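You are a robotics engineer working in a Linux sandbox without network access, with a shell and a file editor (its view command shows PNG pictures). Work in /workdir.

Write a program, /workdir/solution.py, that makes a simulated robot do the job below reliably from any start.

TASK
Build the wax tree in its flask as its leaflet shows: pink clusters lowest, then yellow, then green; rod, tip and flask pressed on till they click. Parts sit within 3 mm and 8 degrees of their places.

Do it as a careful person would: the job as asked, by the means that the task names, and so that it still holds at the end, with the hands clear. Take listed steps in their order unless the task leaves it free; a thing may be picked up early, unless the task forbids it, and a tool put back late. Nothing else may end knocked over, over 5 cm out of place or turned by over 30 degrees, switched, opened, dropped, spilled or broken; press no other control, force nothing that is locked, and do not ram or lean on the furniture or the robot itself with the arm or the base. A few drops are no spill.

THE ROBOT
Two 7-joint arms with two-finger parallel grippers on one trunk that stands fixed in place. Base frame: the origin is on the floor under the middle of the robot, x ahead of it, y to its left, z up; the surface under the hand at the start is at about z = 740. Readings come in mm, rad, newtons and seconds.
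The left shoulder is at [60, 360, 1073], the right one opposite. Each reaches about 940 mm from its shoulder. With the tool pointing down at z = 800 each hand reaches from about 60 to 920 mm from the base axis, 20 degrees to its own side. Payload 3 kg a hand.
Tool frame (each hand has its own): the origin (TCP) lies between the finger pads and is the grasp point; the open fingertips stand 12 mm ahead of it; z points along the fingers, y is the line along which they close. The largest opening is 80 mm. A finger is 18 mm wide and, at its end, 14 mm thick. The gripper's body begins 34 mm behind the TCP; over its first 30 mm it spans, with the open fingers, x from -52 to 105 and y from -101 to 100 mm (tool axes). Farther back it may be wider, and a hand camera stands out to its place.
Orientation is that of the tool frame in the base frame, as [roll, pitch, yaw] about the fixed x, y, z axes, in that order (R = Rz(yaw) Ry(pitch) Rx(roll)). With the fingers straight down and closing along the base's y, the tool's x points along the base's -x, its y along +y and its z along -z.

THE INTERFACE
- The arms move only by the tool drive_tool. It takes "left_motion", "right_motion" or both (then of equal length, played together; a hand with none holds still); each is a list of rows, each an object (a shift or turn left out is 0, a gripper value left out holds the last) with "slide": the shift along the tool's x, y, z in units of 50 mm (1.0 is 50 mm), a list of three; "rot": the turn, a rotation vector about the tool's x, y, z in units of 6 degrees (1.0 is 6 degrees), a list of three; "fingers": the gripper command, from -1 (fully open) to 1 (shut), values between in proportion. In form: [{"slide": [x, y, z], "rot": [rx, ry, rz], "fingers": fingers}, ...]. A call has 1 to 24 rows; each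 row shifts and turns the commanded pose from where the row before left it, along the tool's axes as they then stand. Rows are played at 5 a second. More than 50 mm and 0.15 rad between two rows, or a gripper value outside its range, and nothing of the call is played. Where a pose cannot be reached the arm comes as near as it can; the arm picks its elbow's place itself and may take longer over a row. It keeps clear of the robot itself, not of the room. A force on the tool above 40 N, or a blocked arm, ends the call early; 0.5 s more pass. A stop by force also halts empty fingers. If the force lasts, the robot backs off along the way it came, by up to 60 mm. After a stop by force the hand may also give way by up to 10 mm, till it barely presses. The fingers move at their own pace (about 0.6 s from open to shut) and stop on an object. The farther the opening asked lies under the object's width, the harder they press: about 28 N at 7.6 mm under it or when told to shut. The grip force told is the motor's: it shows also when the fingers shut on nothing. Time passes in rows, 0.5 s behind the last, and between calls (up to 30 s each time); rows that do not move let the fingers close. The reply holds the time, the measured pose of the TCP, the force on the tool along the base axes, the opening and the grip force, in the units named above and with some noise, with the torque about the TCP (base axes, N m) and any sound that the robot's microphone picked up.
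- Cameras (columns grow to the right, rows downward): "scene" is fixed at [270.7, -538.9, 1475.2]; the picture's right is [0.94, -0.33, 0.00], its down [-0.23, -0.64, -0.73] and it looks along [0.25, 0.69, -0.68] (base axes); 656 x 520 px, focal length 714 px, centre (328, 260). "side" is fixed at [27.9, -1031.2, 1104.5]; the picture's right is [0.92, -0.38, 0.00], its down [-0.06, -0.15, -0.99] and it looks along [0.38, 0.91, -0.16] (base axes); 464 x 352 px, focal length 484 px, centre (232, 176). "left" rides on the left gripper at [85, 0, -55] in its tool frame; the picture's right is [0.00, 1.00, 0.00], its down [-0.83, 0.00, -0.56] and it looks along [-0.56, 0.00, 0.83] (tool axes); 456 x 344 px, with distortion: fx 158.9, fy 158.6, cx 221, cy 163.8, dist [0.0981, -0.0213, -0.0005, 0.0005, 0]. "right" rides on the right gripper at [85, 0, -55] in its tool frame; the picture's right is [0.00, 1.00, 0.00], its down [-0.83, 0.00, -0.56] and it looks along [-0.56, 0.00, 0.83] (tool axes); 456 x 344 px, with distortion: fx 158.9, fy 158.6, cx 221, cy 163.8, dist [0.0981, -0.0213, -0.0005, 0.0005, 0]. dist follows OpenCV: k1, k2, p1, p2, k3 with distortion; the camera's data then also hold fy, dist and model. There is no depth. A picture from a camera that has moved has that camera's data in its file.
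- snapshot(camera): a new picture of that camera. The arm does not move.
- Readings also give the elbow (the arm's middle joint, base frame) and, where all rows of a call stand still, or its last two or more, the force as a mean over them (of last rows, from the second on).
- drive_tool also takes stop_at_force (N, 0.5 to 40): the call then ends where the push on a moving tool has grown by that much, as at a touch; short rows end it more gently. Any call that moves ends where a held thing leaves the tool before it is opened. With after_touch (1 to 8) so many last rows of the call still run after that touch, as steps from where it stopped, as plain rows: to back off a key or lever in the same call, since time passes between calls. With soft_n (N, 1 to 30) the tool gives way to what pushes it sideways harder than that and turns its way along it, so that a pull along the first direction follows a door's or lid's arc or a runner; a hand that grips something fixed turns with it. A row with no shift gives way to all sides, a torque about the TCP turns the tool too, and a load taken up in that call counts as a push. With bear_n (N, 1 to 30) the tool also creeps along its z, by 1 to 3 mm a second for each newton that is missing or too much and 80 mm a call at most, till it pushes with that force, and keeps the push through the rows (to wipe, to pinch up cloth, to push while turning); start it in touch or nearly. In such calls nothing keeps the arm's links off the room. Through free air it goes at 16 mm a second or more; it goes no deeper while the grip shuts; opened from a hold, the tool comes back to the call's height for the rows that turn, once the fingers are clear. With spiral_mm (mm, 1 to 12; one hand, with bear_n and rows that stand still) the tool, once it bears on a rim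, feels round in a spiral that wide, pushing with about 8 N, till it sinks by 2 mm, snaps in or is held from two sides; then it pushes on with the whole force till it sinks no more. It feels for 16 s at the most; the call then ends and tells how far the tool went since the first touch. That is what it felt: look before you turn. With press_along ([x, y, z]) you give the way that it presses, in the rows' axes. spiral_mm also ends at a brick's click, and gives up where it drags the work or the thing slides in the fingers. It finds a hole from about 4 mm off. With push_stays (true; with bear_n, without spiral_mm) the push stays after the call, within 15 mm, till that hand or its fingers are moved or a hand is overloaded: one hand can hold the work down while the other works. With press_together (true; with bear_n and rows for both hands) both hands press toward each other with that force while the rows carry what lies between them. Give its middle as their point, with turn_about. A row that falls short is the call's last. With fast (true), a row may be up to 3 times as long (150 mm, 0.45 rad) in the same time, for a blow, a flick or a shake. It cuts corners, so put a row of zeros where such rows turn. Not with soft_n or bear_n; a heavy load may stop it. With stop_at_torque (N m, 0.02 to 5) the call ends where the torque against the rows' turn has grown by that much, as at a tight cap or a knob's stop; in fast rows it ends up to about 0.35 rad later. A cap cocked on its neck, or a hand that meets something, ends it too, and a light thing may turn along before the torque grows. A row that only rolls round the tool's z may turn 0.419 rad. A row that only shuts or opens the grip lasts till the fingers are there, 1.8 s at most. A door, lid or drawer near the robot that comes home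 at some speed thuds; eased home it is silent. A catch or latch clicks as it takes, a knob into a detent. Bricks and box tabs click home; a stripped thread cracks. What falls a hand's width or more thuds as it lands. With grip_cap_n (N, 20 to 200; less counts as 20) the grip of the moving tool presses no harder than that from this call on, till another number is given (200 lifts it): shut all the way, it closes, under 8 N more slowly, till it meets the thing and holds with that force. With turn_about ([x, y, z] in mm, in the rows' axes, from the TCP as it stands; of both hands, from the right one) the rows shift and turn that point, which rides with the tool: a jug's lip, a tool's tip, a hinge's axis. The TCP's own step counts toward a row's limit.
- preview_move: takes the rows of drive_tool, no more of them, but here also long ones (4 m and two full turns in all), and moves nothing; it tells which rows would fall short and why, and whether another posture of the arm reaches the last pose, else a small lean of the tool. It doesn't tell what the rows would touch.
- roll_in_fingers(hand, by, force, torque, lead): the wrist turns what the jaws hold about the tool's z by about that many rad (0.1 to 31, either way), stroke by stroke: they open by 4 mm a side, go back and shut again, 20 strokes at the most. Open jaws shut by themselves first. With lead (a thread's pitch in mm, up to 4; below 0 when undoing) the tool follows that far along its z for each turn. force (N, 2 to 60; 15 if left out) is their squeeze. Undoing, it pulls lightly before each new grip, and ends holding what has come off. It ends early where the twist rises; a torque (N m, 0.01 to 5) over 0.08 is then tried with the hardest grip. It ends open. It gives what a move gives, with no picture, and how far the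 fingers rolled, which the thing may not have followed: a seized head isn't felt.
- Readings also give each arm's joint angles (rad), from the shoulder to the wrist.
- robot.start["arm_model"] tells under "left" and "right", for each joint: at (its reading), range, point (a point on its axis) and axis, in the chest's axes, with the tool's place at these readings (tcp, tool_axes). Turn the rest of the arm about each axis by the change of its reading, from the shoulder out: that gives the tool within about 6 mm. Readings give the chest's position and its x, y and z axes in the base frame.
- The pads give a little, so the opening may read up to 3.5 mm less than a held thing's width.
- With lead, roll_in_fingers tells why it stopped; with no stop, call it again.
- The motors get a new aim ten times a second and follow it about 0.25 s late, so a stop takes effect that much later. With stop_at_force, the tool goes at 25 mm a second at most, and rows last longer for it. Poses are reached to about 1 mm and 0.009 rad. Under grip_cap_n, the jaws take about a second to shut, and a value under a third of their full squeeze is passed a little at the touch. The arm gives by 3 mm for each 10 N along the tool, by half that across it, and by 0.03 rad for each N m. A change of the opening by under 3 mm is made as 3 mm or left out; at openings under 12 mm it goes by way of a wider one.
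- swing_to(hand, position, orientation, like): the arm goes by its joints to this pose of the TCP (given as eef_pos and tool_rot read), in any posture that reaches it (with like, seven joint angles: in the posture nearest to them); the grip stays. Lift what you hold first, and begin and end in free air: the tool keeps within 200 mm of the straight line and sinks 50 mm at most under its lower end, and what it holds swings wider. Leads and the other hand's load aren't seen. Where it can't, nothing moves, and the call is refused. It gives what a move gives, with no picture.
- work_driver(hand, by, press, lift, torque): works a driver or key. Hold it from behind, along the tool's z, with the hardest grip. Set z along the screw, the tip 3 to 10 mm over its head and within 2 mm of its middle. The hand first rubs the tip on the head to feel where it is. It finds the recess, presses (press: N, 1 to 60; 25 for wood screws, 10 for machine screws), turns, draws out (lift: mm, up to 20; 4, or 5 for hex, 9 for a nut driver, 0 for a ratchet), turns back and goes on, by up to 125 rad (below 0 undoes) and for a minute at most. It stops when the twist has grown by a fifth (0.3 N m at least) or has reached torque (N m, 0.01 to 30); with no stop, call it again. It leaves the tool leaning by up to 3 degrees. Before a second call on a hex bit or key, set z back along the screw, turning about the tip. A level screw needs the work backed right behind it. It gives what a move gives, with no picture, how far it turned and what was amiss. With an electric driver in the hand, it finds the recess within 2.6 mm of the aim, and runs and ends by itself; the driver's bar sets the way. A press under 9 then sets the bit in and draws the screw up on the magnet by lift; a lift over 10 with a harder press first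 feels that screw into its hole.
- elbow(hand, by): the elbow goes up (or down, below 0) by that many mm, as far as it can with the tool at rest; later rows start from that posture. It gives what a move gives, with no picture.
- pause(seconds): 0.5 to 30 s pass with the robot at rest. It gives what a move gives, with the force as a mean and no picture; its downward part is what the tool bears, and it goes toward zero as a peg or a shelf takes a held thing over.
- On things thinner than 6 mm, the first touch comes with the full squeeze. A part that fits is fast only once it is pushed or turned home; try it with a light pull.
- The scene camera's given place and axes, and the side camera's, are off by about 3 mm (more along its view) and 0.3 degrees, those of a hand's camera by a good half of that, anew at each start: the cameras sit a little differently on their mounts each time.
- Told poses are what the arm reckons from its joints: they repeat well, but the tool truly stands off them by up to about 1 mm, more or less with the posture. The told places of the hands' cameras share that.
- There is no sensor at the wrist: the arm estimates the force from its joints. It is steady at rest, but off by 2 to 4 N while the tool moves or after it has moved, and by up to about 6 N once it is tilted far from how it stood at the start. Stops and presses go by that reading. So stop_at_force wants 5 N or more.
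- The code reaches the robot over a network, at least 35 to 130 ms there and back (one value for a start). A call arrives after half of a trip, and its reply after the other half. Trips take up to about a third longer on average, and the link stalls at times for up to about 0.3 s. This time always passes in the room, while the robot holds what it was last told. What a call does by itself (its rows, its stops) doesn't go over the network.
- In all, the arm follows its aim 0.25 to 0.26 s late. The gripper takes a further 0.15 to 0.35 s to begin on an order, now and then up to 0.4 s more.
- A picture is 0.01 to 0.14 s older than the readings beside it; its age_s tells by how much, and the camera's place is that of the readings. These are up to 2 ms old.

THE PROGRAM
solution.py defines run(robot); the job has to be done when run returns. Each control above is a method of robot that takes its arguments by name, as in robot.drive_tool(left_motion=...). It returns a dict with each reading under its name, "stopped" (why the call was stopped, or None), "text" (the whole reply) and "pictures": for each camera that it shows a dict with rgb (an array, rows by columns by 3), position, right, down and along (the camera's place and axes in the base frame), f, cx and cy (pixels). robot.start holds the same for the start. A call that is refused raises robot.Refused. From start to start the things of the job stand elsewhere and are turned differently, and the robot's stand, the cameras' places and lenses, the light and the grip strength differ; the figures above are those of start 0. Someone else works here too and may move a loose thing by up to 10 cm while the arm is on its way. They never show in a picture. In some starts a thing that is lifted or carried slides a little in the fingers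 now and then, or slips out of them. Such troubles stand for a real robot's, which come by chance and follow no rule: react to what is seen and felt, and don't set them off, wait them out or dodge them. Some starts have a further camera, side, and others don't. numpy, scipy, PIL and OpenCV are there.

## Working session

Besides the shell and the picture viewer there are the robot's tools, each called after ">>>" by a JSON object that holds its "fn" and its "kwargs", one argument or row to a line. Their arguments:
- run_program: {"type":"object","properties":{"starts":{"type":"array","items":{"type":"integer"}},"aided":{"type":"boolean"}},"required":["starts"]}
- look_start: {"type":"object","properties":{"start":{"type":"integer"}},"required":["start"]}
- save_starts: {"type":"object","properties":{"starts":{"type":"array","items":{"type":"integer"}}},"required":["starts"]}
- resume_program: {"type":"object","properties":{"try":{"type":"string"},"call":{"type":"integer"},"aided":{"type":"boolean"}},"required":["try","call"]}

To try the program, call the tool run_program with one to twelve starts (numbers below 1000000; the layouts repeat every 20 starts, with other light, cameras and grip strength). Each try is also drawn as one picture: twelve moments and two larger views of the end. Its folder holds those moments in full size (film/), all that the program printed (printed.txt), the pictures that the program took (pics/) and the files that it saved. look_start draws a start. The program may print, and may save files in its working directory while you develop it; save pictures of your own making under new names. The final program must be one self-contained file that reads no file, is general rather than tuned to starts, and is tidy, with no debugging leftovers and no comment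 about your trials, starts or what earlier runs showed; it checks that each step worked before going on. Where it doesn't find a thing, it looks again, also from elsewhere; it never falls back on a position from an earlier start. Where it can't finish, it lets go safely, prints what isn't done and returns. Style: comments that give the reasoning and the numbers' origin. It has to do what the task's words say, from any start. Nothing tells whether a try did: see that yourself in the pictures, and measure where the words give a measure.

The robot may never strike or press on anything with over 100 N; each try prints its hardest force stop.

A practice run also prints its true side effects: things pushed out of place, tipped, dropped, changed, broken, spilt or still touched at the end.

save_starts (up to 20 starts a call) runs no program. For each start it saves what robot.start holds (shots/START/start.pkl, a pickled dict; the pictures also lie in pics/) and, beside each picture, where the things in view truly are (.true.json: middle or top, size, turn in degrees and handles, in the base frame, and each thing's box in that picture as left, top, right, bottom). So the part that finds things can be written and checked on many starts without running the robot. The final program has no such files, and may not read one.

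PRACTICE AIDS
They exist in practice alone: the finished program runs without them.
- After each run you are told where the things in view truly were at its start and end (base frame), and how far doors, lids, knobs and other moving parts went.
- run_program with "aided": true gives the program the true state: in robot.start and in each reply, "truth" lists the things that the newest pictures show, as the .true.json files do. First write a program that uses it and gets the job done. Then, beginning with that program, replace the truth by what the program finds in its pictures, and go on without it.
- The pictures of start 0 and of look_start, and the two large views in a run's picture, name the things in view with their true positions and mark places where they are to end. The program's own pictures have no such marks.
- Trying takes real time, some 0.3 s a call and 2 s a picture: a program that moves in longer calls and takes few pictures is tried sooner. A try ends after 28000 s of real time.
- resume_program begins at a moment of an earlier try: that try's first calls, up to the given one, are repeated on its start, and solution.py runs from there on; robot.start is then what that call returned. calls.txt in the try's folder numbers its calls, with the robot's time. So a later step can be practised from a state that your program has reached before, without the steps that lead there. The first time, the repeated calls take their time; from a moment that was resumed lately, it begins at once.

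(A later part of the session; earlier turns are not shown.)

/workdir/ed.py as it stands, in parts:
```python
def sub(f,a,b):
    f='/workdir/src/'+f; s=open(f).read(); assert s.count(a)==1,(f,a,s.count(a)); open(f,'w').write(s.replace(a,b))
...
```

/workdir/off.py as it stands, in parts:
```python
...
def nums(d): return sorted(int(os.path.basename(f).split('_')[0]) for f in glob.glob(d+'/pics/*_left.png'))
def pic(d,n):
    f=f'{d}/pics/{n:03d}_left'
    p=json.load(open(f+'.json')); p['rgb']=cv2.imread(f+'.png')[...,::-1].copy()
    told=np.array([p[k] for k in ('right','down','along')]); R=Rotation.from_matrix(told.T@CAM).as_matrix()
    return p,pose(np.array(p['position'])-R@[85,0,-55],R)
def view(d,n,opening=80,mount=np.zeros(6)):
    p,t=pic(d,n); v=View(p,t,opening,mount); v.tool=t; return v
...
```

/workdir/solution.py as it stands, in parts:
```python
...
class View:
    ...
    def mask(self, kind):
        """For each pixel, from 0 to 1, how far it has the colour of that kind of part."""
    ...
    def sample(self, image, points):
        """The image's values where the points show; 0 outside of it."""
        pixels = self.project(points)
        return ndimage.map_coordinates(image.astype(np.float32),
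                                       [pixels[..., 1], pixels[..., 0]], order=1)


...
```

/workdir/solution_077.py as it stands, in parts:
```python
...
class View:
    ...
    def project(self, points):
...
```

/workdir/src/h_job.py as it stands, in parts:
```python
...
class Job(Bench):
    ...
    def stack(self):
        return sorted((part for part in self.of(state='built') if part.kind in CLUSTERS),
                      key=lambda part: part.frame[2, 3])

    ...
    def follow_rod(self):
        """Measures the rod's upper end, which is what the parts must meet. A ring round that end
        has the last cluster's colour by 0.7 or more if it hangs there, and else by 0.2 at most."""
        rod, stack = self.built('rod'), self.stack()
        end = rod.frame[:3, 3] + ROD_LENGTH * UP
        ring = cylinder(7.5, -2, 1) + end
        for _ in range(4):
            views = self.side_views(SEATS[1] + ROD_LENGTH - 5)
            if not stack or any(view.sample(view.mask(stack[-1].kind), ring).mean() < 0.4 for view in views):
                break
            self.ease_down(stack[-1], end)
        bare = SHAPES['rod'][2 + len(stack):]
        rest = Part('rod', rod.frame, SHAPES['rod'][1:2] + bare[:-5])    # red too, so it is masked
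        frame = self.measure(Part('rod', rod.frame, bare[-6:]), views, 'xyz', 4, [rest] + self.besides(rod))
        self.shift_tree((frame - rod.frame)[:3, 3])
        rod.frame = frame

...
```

>>> {"fn": "run_program", "kwargs": {
  "starts": [1030,1031,1032,1033,1034,1035,1036,1037,1038,1039]
}}

```text
start 1030: the program ran to its end; ended at 1413 s after 977 calls; force stops 0; side effects: none; picture: runs/077_start1030/film.png
truly, at the start (base frame, mm): sprue base middle [605.0, 138.0, 748.0], turned 5.0 degrees; bead cluster middle [549.0, 221.0, 746.0], turned 110.0 degrees; bead cluster middle [451.0, 113.0, 746.0], turned -63.0 degrees; disc cluster middle [462.0, 356.0, 746.0], turned 165.0 degrees; disc cluster middle [540.0, -81.0, 746.0], turned -78.0 degrees; earring cluster middle [541.0, 44.0, 746.0], turned -155.0 degrees; earring cluster middle [338.0, 338.0, 746.0], turned 139.0 degrees; earring cluster middle [419.0, -3.0, 746.0], turned 16.0 degrees; earring cluster middle [422.0, 196.0, 746.0], turned 95.0 degrees; flask sleeve middle [514.0, -165.0, 757.0], turned 177.0 degrees; sprue rod middle [605.0, 20.0, 805.0], turned -90.0 degrees; wax tip middle [369.0, 237.0, 747.0], turned -1.0 degrees; casting flask middle [687.0, -104.0, 770.0], turned 171.0 degrees; hatch panel middle [590.0, -263.0, 786.0], turned 180.0 degrees; barrel panel middle [590.0, -305.0, 786.0], turned 0.0 degrees; barrel panel middle [590.0, -343.0, 786.0], turned 0.0 degrees
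truly, at the end (base frame, mm): sprue base middle [590.0, 329.0, 748.0], turned 6.0 degrees; bead cluster middle [590.0, 329.0, 766.0], turned -180.0 degrees; bead cluster middle [590.0, 329.0, 776.0], turned 90.0 degrees; disc cluster middle [590.0, 329.0, 798.0], turned -88.0 degrees; disc cluster middle [590.0, 329.0, 787.0], turned 0.0 degrees; earring cluster middle [590.0, 329.0, 832.0], turned 2.0 degrees; earring cluster middle [591.0, 328.0, 843.0], turned -89.0 degrees; earring cluster middle [590.0, 329.0, 821.0], turned 90.0 degrees; earring cluster middle [590.0, 329.0, 810.0], turned -179.0 degrees; flask sleeve middle [590.0, 329.0, 877.0], turned -123.0 degrees; sprue rod middle [590.0, 329.0, 802.0], turned -90.0 degrees; wax tip middle [590.0, 329.0, 857.0], turned -1.0 degrees; casting flask middle [590.0, 329.0, 809.0], turned 78.0 degrees; wax tree leaflet middle [855.0, 215.0, 873.0], turned -93.0 degrees; bearing bush middle [358.0, -425.0, 748.0], turned -90.0 degrees; contact ring middle [415.0, -454.0, 746.0], turned -90.0 degrees
Step 1 (base): the base is not where it should be.
Step 12 (flask): stopped in row 5 (left hand): the held thing left the tool; the commanded pose is now the measured one.
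Step 12 (flask): stopped in row 3 (left hand): the held thing left the tool; the commanded pose is now the measured one.
The tree stands in its flask.

start 1031: the program ran to its end; ended at 1264 s after 816 calls; force stops 0; side effects: none; picture: runs/077_start1031/film.png
truly, at the start (base frame, mm): sprue base middle [531.0, 119.0, 748.0], turned -96.0 degrees; bead cluster middle [384.0, 354.0, 746.0], turned 180.0 degrees; bead cluster middle [329.0, 227.0, 746.0], turned -106.0 degrees; disc cluster middle [448.0, 121.0, 746.0], turned 143.0 degrees; disc cluster middle [653.0, 9.0, 746.0], turned -169.0 degrees; earring cluster middle [480.0, -1.0, 746.0], turned 68.0 degrees; earring cluster middle [342.0, 149.0, 746.0], turned -75.0 degrees; earring cluster middle [306.0, 317.0, 746.0], turned 144.0 degrees; earring cluster middle [418.0, 247.0, 746.0], turned 52.0 degrees; flask sleeve middle [636.0, -136.0, 757.0], turned -105.0 degrees; sprue rod middle [555.0, 20.0, 805.0], turned -90.0 degrees; wax tip middle [554.0, 205.0, 747.0], turned -162.0 degrees; casting flask middle [638.0, 179.0, 770.0], turned 65.0 degrees; hatch panel middle [540.0, -263.0, 786.0], turned 180.0 degrees; barrel panel middle [540.0, -305.0, 786.0], turned 0.0 degrees; barrel panel middle [540.0, -343.0, 786.0], turned 0.0 degrees
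truly, at the end (base frame, mm): sprue base middle [329.0, -91.0, 748.0], turned -111.0 degrees; bead cluster middle [329.0, -90.0, 776.0], turned 44.0 degrees; bead cluster middle [328.0, -91.0, 766.0], turned 135.0 degrees; disc cluster middle [328.0, -91.0, 787.0], turned -44.0 degrees; disc cluster middle [329.0, -91.0, 798.0], turned 45.0 degrees; earring cluster middle [329.0, -91.0, 821.0], turned -133.0 degrees; earring cluster middle [329.0, -91.0, 832.0], turned 135.0 degrees; earring cluster middle [329.0, -91.0, 843.0], turned -136.0 degrees; earring cluster middle [329.0, -91.0, 810.0], turned -45.0 degrees; flask sleeve middle [328.0, -91.0, 877.0], turned -107.0 degrees; sprue rod middle [329.0, -91.0, 802.0], turned -91.0 degrees; wax tip middle [329.0, -91.0, 857.0], turned -162.0 degrees; casting flask middle [329.0, -91.0, 809.0], turned -165.0 degrees; end plate middle [408.0, -280.0, 753.0], turned -90.0 degrees; hatch panel middle [540.0, -263.0, 786.0], turned 180.0 degrees; barrel panel middle [540.0, -305.0, 786.0], turned 0.0 degrees
The tree stands in its flask.

start 1032: the program ran to its end; ended at 1096 s after 732 calls; force stops 0; side effects: none; picture: runs/077_start1032/film.png
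truly, at the start (base frame, mm): sprue base middle [624.0, 96.0, 748.0], turned -173.0 degrees; bead cluster middle [472.0, 226.0, 746.0], turned 40.0 degrees; bead cluster middle [511.0, 121.0, 746.0], turned 0.0 degrees; disc cluster middle [533.0, 24.0, 746.0], turned 90.0 degrees; disc cluster middle [507.0, 304.0, 746.0], turned -93.0 degrees; earring cluster middle [558.0, 250.0, 746.0], turned -106.0 degrees; earring cluster middle [623.0, 260.0, 746.0], turned -60.0 degrees; earring cluster middle [423.0, 309.0, 746.0], turned -91.0 degrees; earring cluster middle [427.0, 113.0, 746.0], turned -32.0 degrees; flask sleeve middle [441.0, -78.0, 757.0], turned -95.0 degrees; sprue rod middle [655.0, 20.0, 805.0], turned -90.0 degrees; wax tip middle [552.0, -72.0, 747.0], turned 170.0 degrees; casting flask middle [722.0, -69.0, 770.0], turned -126.0 degrees; hatch panel middle [640.0, -263.0, 786.0], turned 180.0 degrees; barrel panel middle [640.0, -305.0, 786.0], turned 0.0 degrees; barrel panel middle [640.0, -343.0, 786.0], turned 0.0 degrees
truly, at the end (base frame, mm): sprue base middle [571.0, 170.0, 748.0], turned -173.0 degrees; bead cluster middle [570.0, 170.0, 766.0], turned 45.0 degrees; bead cluster middle [570.0, 170.0, 776.0], turned -45.0 degrees; disc cluster middle [570.0, 170.0, 798.0], turned 135.0 degrees; disc cluster middle [570.0, 170.0, 787.0], turned 45.0 degrees; earring cluster middle [571.0, 170.0, 843.0], turned -44.0 degrees; earring cluster middle [570.0, 170.0, 810.0], turned 45.0 degrees; earring cluster middle [571.0, 170.0, 821.0], turned 136.0 degrees; earring cluster middle [570.0, 170.0, 832.0], turned 47.0 degrees; flask sleeve middle [571.0, 170.0, 877.0], turned -97.0 degrees; sprue rod middle [571.0, 170.0, 802.0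], turned -90.0 degrees; wax tip middle [571.0, 170.0, 857.0], turned 170.0 degrees; casting flask middle [571.0, 170.0, 809.0], turned -135.0 degrees; wax tree leaflet middle [834.0, 230.0, 873.0], turned -92.0 degrees; bearing bush middle [408.0, -425.0, 748.0], turned -90.0 degrees; contact ring middle [465.0, -454.0, 746.0], turned -90.0 degrees
The tree stands in its flask.

start 1033: the program ran to its end; ended at 1180 s after 738 calls; force stops 0; side effects: none; picture: runs/077_start1033/film.png
truly, at the start (base frame, mm): sprue base middle [742.0, 117.0, 748.0], turned 166.0 degrees; bead cluster middle [859.0, 31.0, 746.0], turned 4.0 degrees; bead cluster middle [645.0, 445.0, 746.0], turned -44.0 degrees; disc cluster middle [611.0, 179.0, 746.0], turned 131.0 degrees; disc cluster middle [836.0, 108.0, 746.0], turned -65.0 degrees; earring cluster middle [762.0, 297.0, 746.0], turned -159.0 degrees; earring cluster middle [586.0, 325.0, 746.0], turned 63.0 degrees; earring cluster middle [680.0, 288.0, 746.0], turned 6.0 degrees; earring cluster middle [850.0, 177.0, 746.0], turned -52.0 degrees; flask sleeve middle [637.0, 44.0, 757.0], turned 88.0 degrees; sprue rod middle [755.0, 20.0, 805.0], turned -90.0 degrees; wax tip middle [617.0, 119.0, 747.0], turned -172.0 degrees; casting flask middle [591.0, -81.0, 770.0], turned -51.0 degrees; hatch panel middle [740.0, -263.0, 786.0], turned 180.0 degrees; end plate middle [608.0, -280.0, 753.0], turned -90.0 degrees; barrel panel middle [740.0, -305.0, 786.0], turned 0.0 degrees
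truly, at the end (base frame, mm): sprue base middle [531.0, 130.0, 748.0], turned 166.0 degrees; bead cluster middle [531.0, 130.0, 776.0], turned -133.0 degrees; bead cluster middle [531.0, 130.0, 766.0], turned -43.0 degrees; disc cluster middle [531.0, 130.0, 787.0], turned -42.0 degrees; disc cluster middle [531.0, 130.0, 798.0], turned 48.0 degrees; earring cluster middle [531.0, 130.0, 810.0], turned -42.0 degrees; earring cluster middle [531.0, 130.0, 832.0], turned 137.0 degrees; earring cluster middle [531.0, 130.0, 821.0], turned -134.0 degrees; earring cluster middle [531.0, 130.0, 843.0], turned 49.0 degrees; flask sleeve middle [531.0, 129.0, 877.0], turned 87.0 degrees; sprue rod middle [531.0, 130.0, 802.0], turned -90.0 degrees; wax tip middle [531.0, 130.0, 857.0], turned 129.0 degrees; casting flask middle [531.0, 130.0, 809.0], turned 165.0 degrees; bearing bush middle [508.0, -425.0, 748.0], turned -90.0 degrees
The tree stands in its flask.

start 1034: the program ran to its end; ended at 901 s after 615 calls; force stops 0; side effects: none; picture: runs/077_start1034/film.png
truly, at the start (base frame, mm): sprue base middle [538.0, 123.0, 748.0], turned -154.0 degrees; bead cluster middle [605.0, -144.0, 746.0], turned 19.0 degrees; bead cluster middle [650.0, 357.0, 746.0], turned 83.0 degrees; disc cluster middle [486.0, 285.0, 746.0], turned 177.0 degrees; disc cluster middle [562.0, 326.0, 746.0], turned 109.0 degrees; earring cluster middle [436.0, 173.0, 746.0], turned 12.0 degrees; earring cluster middle [710.0, 260.0, 746.0], turned 63.0 degrees; earring cluster middle [641.0, 239.0, 746.0], turned -7.0 degrees; earring cluster middle [432.0, -32.0, 746.0], turned 78.0 degrees; flask sleeve middle [427.0, 54.0, 757.0], turned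 33.0 degrees; sprue rod middle [655.0, 20.0, 805.0], turned -90.0 degrees; wax tip middle [536.0, 255.0, 747.0], turned 150.0 degrees; casting flask middle [739.0, 110.0, 770.0], turned -99.0 degrees; end plate middle [508.0, -280.0, 753.0], turned -90.0 degrees; hatch panel middle [640.0, -263.0, 786.0], turned 180.0 degrees; barrel panel middle [640.0, -305.0, 786.0], turned 0.0 degrees
truly, at the end (base frame, mm): sprue base middle [539.0, 122.0, 748.0], turned -154.0 degrees; bead cluster middle [540.0, 123.0, 776.0], turned 89.0 degrees; bead cluster middle [539.0, 123.0, 766.0], turned 180.0 degrees; disc cluster middle [540.0, 123.0, 798.0], turned 89.0 degrees; disc cluster middle [539.0, 123.0, 787.0], turned 178.0 degrees; earring cluster middle [539.0, 122.0, 832.0], turned -1.0 degrees; earring cluster middle [539.0, 123.0, 810.0], turned 179.0 degrees; earring cluster middle [539.0, 123.0, 821.0], turned -91.0 degrees; earring cluster middle [539.0, 122.0, 843.0], turned -92.0 degrees; flask sleeve middle [539.0, 122.0, 877.0], turned 33.0 degrees; sprue rod middle [539.0, 122.0, 802.0], turned -90.0 degrees; wax tip middle [539.0, 122.0, 857.0], turned 150.0 degrees; casting flask middle [539.0, 122.0, 809.0], turned -165.0 degrees; wax tree leaflet middle [898.0, 174.0, 873.0], turned -91.0 degrees; bearing bush middle [408.0, -425.0, 748.0], turned -90.0 degrees; contact ring middle [465.0, -454.0, 746.0], turned -90.0 degrees
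The tree stands in its flask.

start 1035: the program ran to its end; ended at 1116 s after 736 calls; force stops 0; side effects: none; picture: runs/077_start1035/film.png
truly, at the start (base frame, mm): sprue base middle [403.0, 74.0, 748.0], turned -92.0 degrees; bead cluster middle [542.0, 192.0, 746.0], turned -41.0 degrees; bead cluster middle [522.0, 299.0, 746.0], turned 118.0 degrees; disc cluster middle [380.0, 217.0, 746.0], turned 177.0 degrees; disc cluster middle [543.0, -85.0, 746.0], turned 21.0 degrees; earring cluster middle [605.0, 313.0, 746.0], turned 47.0 degrees; earring cluster middle [559.0, 45.0, 746.0], turned -133.0 degrees; earring cluster middle [590.0, 405.0, 746.0], turned 21.0 degrees; earring cluster middle [727.0, 43.0, 746.0], turned -19.0 degrees; flask sleeve middle [621.0, -110.0, 757.0], turned 90.0 degrees; sprue rod middle [655.0, 20.0, 805.0], turned -90.0 degrees; wax tip middle [473.0, 389.0, 747.0], turned 179.0 degrees; casting flask middle [719.0, 249.0, 770.0], turned 143.0 degrees; end plate middle [508.0, -280.0, 753.0], turned -90.0 degrees; hatch panel middle [640.0, -263.0, 786.0], turned 180.0 degrees; barrel panel middle [640.0, -305.0, 786.0], turned 0.0 degrees
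truly, at the end (base frame, mm): sprue base middle [403.0, 73.0, 748.0], turned -92.0 degrees; bead cluster middle [403.0, 73.0, 776.0], turned 90.0 degrees; bead cluster middle [403.0, 73.0, 766.0], turned 180.0 degrees; disc cluster middle [403.0, 73.0, 787.0], turned 0.0 degrees; disc cluster middle [403.0, 73.0, 798.0], turned -90.0 degrees; earring cluster middle [403.0, 73.0, 832.0], turned 0.0 degrees; earring cluster middle [403.0, 73.0, 821.0], turned 91.0 degrees; earring cluster middle [403.0, 74.0, 810.0], turned 178.0 degrees; earring cluster middle [403.0, 73.0, 843.0], turned -90.0 degrees; flask sleeve middle [403.0, 73.0, 877.0], turned 89.0 degrees; sprue rod middle [403.0, 73.0, 802.0], turned -90.0 degrees; wax tip middle [403.0, 73.0, 857.0], turned 179.0 degrees; casting flask middle [403.0, 73.0, 809.0], turned -150.0 degrees; bearing bush middle [408.0, -425.0, 748.0], turned -90.0 degrees; contact ring middle [465.0, -454.0, 746.0], turned -90.0 degrees; end plate middle [508.0, -280.0, 753.0], turned -90.0 degrees
Step 8 (green): the green is not where it should be.
The tree stands in its flask.

start 1036: the program ran to its end; ended at 987 s after 678 calls; force stops 0; side effects: none; picture: runs/077_start1036/film.png
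truly, at the start (base frame, mm): sprue base middle [390.0, 143.0, 748.0], turned -13.0 degrees; bead cluster middle [754.0, 185.0, 746.0], turned 39.0 degrees; bead cluster middle [693.0, 352.0, 746.0], turned -30.0 degrees; disc cluster middle [525.0, 318.0, 746.0], turned 42.0 degrees; disc cluster middle [577.0, 111.0, 746.0], turned 162.0 degrees; earring cluster middle [490.0, 164.0, 746.0], turned -90.0 degrees; earring cluster middle [581.0, 222.0, 746.0], turned -73.0 degrees; earring cluster middle [500.0, 15.0, 746.0], turned -160.0 degrees; earring cluster middle [591.0, 39.0, 746.0], turned -9.0 degrees; flask sleeve middle [590.0, -47.0, 757.0], turned 167.0 degrees; sprue rod middle [655.0, 20.0, 805.0], turned -90.0 degrees; wax tip middle [655.0, -68.0, 747.0], turned 95.0 degrees; casting flask middle [740.0, -134.0, 770.0], turned 65.0 degrees; hatch panel middle [640.0, -263.0, 786.0], turned 180.0 degrees; barrel panel middle [640.0, -305.0, 786.0], turned 0.0 degrees; barrel panel middle [640.0, -343.0, 786.0], turned 0.0 degrees
truly, at the end (base frame, mm): sprue base middle [389.0, 143.0, 748.0], turned -12.0 degrees; bead cluster middle [389.0, 142.0, 776.0], turned 91.0 degrees; bead cluster middle [389.0, 142.0, 766.0], turned 1.0 degrees; disc cluster middle [389.0, 142.0, 787.0], turned 4.0 degrees; disc cluster middle [388.0, 143.0, 798.0], turned -89.0 degrees; earring cluster middle [389.0, 142.0, 821.0], turned 92.0 degrees; earring cluster middle [389.0, 142.0, 810.0], turned 1.0 degrees; earring cluster middle [389.0, 143.0, 832.0], turned -178.0 degrees; earring cluster middle [389.0, 143.0, 843.0], turned 91.0 degrees; flask sleeve middle [389.0, 142.0, 877.0], turned 167.0 degrees; sprue rod middle [389.0, 143.0, 802.0], turned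 -90.0 degrees; wax tip middle [389.0, 143.0, 857.0], turned 95.0 degrees; casting flask middle [389.0, 143.0, 809.0], turned -132.0 degrees; bearing bush middle [408.0, -425.0, 748.0], turned -90.0 degrees; contact ring middle [465.0, -454.0, 746.0], turned -90.0 degrees; shaft spacer middle [475.0, -398.0, 751.0], turned -90.0 degrees
The tree stands in its flask.

start 1037: the program ran to its end; ended at 1393 s after 932 calls; force stops 0; side effects: none; picture: runs/077_start1037/film.png
truly, at the start (base frame, mm): sprue base middle [347.0, 125.0, 748.0], turned 34.0 degrees; bead cluster middle [452.0, 26.0, 746.0], turned -53.0 degrees; bead cluster middle [372.0, 336.0, 746.0], turned 47.0 degrees; disc cluster middle [435.0, 162.0, 746.0], turned 70.0 degrees; disc cluster middle [638.0, 329.0, 746.0], turned -124.0 degrees; earring cluster middle [368.0, -69.0, 746.0], turned -114.0 degrees; earring cluster middle [549.0, 113.0, 746.0], turned 108.0 degrees; earring cluster middle [627.0, 81.0, 746.0], turned -15.0 degrees; earring cluster middle [527.0, 295.0, 746.0], turned 170.0 degrees; flask sleeve middle [454.0, -142.0, 757.0], turned 9.0 degrees; sprue rod middle [555.0, 20.0, 805.0], turned -90.0 degrees; wax tip middle [308.0, 241.0, 747.0], turned 17.0 degrees; casting flask middle [601.0, -122.0, 770.0], turned 168.0 degrees; hatch panel middle [540.0, -263.0, 786.0], turned 180.0 degrees; barrel panel middle [540.0, -305.0, 786.0], turned 0.0 degrees; barrel panel middle [540.0, -343.0, 786.0], turned 0.0 degrees
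truly, at the end (base frame, mm): sprue base middle [348.0, 123.0, 748.0], turned 37.0 degrees; bead cluster middle [348.0, 124.0, 766.0], turned 2.0 degrees; bead cluster middle [348.0, 124.0, 776.0], turned -88.0 degrees; disc cluster middle [348.0, 124.0, 787.0], turned -178.0 degrees; earring cluster middle [348.0, 123.0, 821.0], turned 92.0 degrees; earring cluster middle [348.0, 123.0, 832.0], turned -179.0 degrees; earring cluster middle [348.0, 123.0, 843.0], turned 92.0 degrees; earring cluster middle [348.0, 123.0, 810.0], turned 2.0 degrees; flask sleeve middle [348.0, 123.0, 877.0], turned 69.0 degrees; sprue rod middle [348.0, 123.0, 802.0], turned -87.0 degrees; wax tip middle [348.0, 123.0, 857.0], turned 20.0 degrees; casting flask middle [348.0, 123.0, 809.0], turned -120.0 degrees; bearing bush middle [308.0, -425.0, 748.0], turned -90.0 degrees; contact ring middle [365.0, -454.0, 746.0], turned -90.0 degrees; shaft spacer middle [375.0, -398.0, 751.0], turned -90.0 degrees; barrel cage middle [490.0, -480.0, 816.0], turned -90.0 degrees
Step 12 (flask): stopped in row 10 (left hand): the held thing left the tool; the commanded pose is now the measured one.
Step 12 (flask): stopped in row 5 (left hand): the held thing left the tool; the commanded pose is now the measured one.
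The tree stands in its flask.

start 1038: the program ran to its end; ended at 1429 s after 943 calls; force stops 0; side effects: none; picture: runs/077_start1038/film.png
truly, at the start (base frame, mm): sprue base middle [312.0, -61.0, 748.0], turned -13.0 degrees; bead cluster middle [287.0, 261.0, 746.0], turned -61.0 degrees; bead cluster middle [352.0, 397.0, 746.0], turned 36.0 degrees; disc cluster middle [530.0, 509.0, 746.0], turned 41.0 degrees; disc cluster middle [422.0, 229.0, 746.0], turned 92.0 degrees; earring cluster middle [547.0, 394.0, 746.0], turned -22.0 degrees; earring cluster middle [360.0, 285.0, 746.0], turned 140.0 degrees; earring cluster middle [503.0, 146.0, 746.0], turned -61.0 degrees; earring cluster middle [554.0, 293.0, 746.0], turned -136.0 degrees; flask sleeve middle [432.0, -13.0, 757.0], turned 136.0 degrees; sprue rod middle [555.0, 70.0, 805.0], turned -90.0 degrees; wax tip middle [344.0, 118.0, 747.0], turned 105.0 degrees; casting flask middle [640.0, 18.0, 770.0], turned -54.0 degrees; hatch panel middle [540.0, -213.0, 786.0], turned 180.0 degrees; barrel panel middle [540.0, -255.0, 786.0], turned 0.0 degrees; barrel panel middle [540.0, -293.0, 786.0], turned 0.0 degrees
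truly, at the end (base frame, mm): sprue base middle [451.0, 351.0, 748.0], turned -13.0 degrees; bead cluster middle [451.0, 351.0, 776.0], turned 62.0 degrees; bead cluster middle [451.0, 351.0, 766.0], turned 152.0 degrees; disc cluster middle [451.0, 351.0, 787.0], turned -28.0 degrees; disc cluster middle [451.0, 351.0, 798.0], turned -118.0 degrees; earring cluster middle [451.0, 351.0, 810.0], turned 152.0 degrees; earring cluster middle [452.0, 351.0, 843.0], turned -118.0 degrees; earring cluster middle [451.0, 351.0, 832.0], turned 152.0 degrees; earring cluster middle [451.0, 351.0, 821.0], turned 62.0 degrees; flask sleeve middle [451.0, 351.0, 877.0], turned 135.0 degrees; sprue rod middle [451.0, 351.0, 802.0], turned -90.0 degrees; wax tip middle [451.0, 351.0, 857.0], turned 108.0 degrees; casting flask middle [451.0, 351.0, 809.0], turned 45.0 degrees; contact ring middle [365.0, -404.0, 746.0], turned -90.0 degrees; bearing bush middle [308.0, -375.0, 748.0], turned -90.0 degrees; shaft spacer middle [375.0, -348.0, 751.0], turned -90.0 degrees
Step 6 (yellow): the yellow is not where it should be.
Step 12 (flask): stopped in row 5 (left hand): the held thing left the tool; the commanded pose is now the measured one.
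The tree stands in its flask.

start 1039: the program ran to its end; ended at 1128 s after 736 calls; force stops 0; side effects: none; picture: runs/077_start1039/film.png
truly, at the start (base frame, mm): sprue base middle [643.0, 397.0, 748.0], turned 40.0 degrees; bead cluster middle [655.0, -15.0, 746.0], turned -7.0 degrees; bead cluster middle [764.0, 363.0, 746.0], turned 84.0 degrees; disc cluster middle [529.0, 375.0, 746.0], turned 83.0 degrees; disc cluster middle [774.0, 120.0, 746.0], turned -144.0 degrees; earring cluster middle [572.0, 197.0, 746.0], turned 36.0 degrees; earring cluster middle [552.0, 106.0, 746.0], turned -119.0 degrees; earring cluster middle [497.0, 208.0, 746.0], turned -173.0 degrees; earring cluster middle [651.0, 206.0, 746.0], turned -160.0 degrees; flask sleeve middle [616.0, -112.0, 757.0], turned 78.0 degrees; sprue rod middle [755.0, 20.0, 805.0], turned -90.0 degrees; wax tip middle [640.0, 95.0, 747.0], turned 78.0 degrees; casting flask middle [782.0, -113.0, 770.0], turned -19.0 degrees; end plate middle [608.0, -280.0, 753.0], turned -90.0 degrees; hatch panel middle [740.0, -263.0, 786.0], turned 180.0 degrees; barrel panel middle [740.0, -305.0, 786.0], turned 0.0 degrees
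truly, at the end (base frame, mm): sprue base middle [652.0, 330.0, 748.0], turned 39.0 degrees; bead cluster middle [652.0, 329.0, 776.0], turned 90.0 degrees; bead cluster middle [652.0, 329.0, 766.0], turned 0.0 degrees; disc cluster middle [652.0, 329.0, 798.0], turned 88.0 degrees; disc cluster middle [652.0, 329.0, 787.0], turned 178.0 degrees; earring cluster middle [652.0, 330.0, 821.0], turned 88.0 degrees; earring cluster middle [652.0, 330.0, 810.0], turned 178.0 degrees; earring cluster middle [652.0, 330.0, 832.0], turned 179.0 degrees; earring cluster middle [652.0, 330.0, 843.0], turned 88.0 degrees; flask sleeve middle [652.0, 330.0, 877.0], turned 77.0 degrees; sprue rod middle [652.0, 330.0, 802.0], turned -91.0 degrees; wax tip middle [652.0, 330.0, 857.0], turned 78.0 degrees; casting flask middle [652.0, 330.0, 809.0], turned 52.0 degrees; wax tree leaflet middle [998.0, 123.0, 873.0], turned -94.0 degrees; bearing bush middle [508.0, -425.0, 748.0], turned -90.0 degrees
The tree stands in its flask.
```

```bash
cd /workdir; cat > t52.py <<'E'
from off import *
# t52.py RUNDIR x y : crops of all views down the rod
d=sys.argv[1]; F=np.array([float(sys.argv[2]),float(sys.argv[3]),810]); ims=[]
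for n in nums(d):
    p,t=pic(d,n)
    if np.linalg.norm(np.array(p['position'])[:2]-F[:2])<8 and p['position'][2]<960:
        v=view(d,n); x,y=v.project(F); r=58
        M=np.array([[r/110,0,x-r],[0,r/110,y-r]])
        im=cv2.warpAffine(np.clip(p['rgb'][...,::-1]*1.5,0,255).astype(np.uint8),M,(220,220),flags=cv2.INTER_CUBIC|cv2.WARP_INVERSE_MAP); cv2.putText(im,str(n),(4,14),0,.5,(0,255,255),1); ims.append(im)
while len(ims)%5: ims.append(ims[0]*0)
cv2.imwrite('v/a.png',np.vstack([np.hstack(ims[i:i+5]) for i in range(0,len(ims),5)]))
E
python3 t52.py runs/077_start1037 348 124
```

```text
(no output)
```

View /workdir/v/a.png

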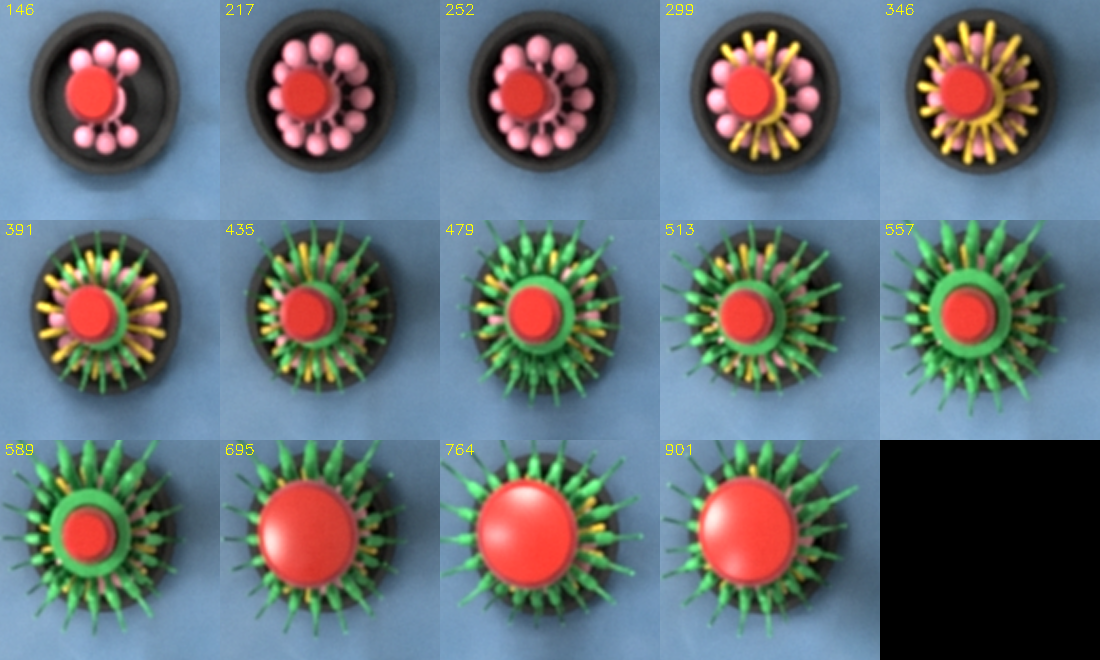

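```bash
cd /workdir && cat > p_tmp.py <<'E'
from ed import *
sub('h_job.py',"""            if not stack or any(view.sample(view.mask(stack[-1].kind), ring).mean() < 0.4 for view in views):
""","""            if not stack or any(view.sample(view.mask(stack[-1].kind), ring).mean() < 0.4
                                for view in views):
""")
E
python3 p_tmp.py; ./mk.sh; awk 'length>108' solution.py; grep -n -i -E "truth|pickle|open\(|trial|debug|start [0-9]|run [0-9]" solution.py; cp solution.py solution_078.py; cp -r src src_078; wc -l solution.py
```

```text
1742 solution.py
```

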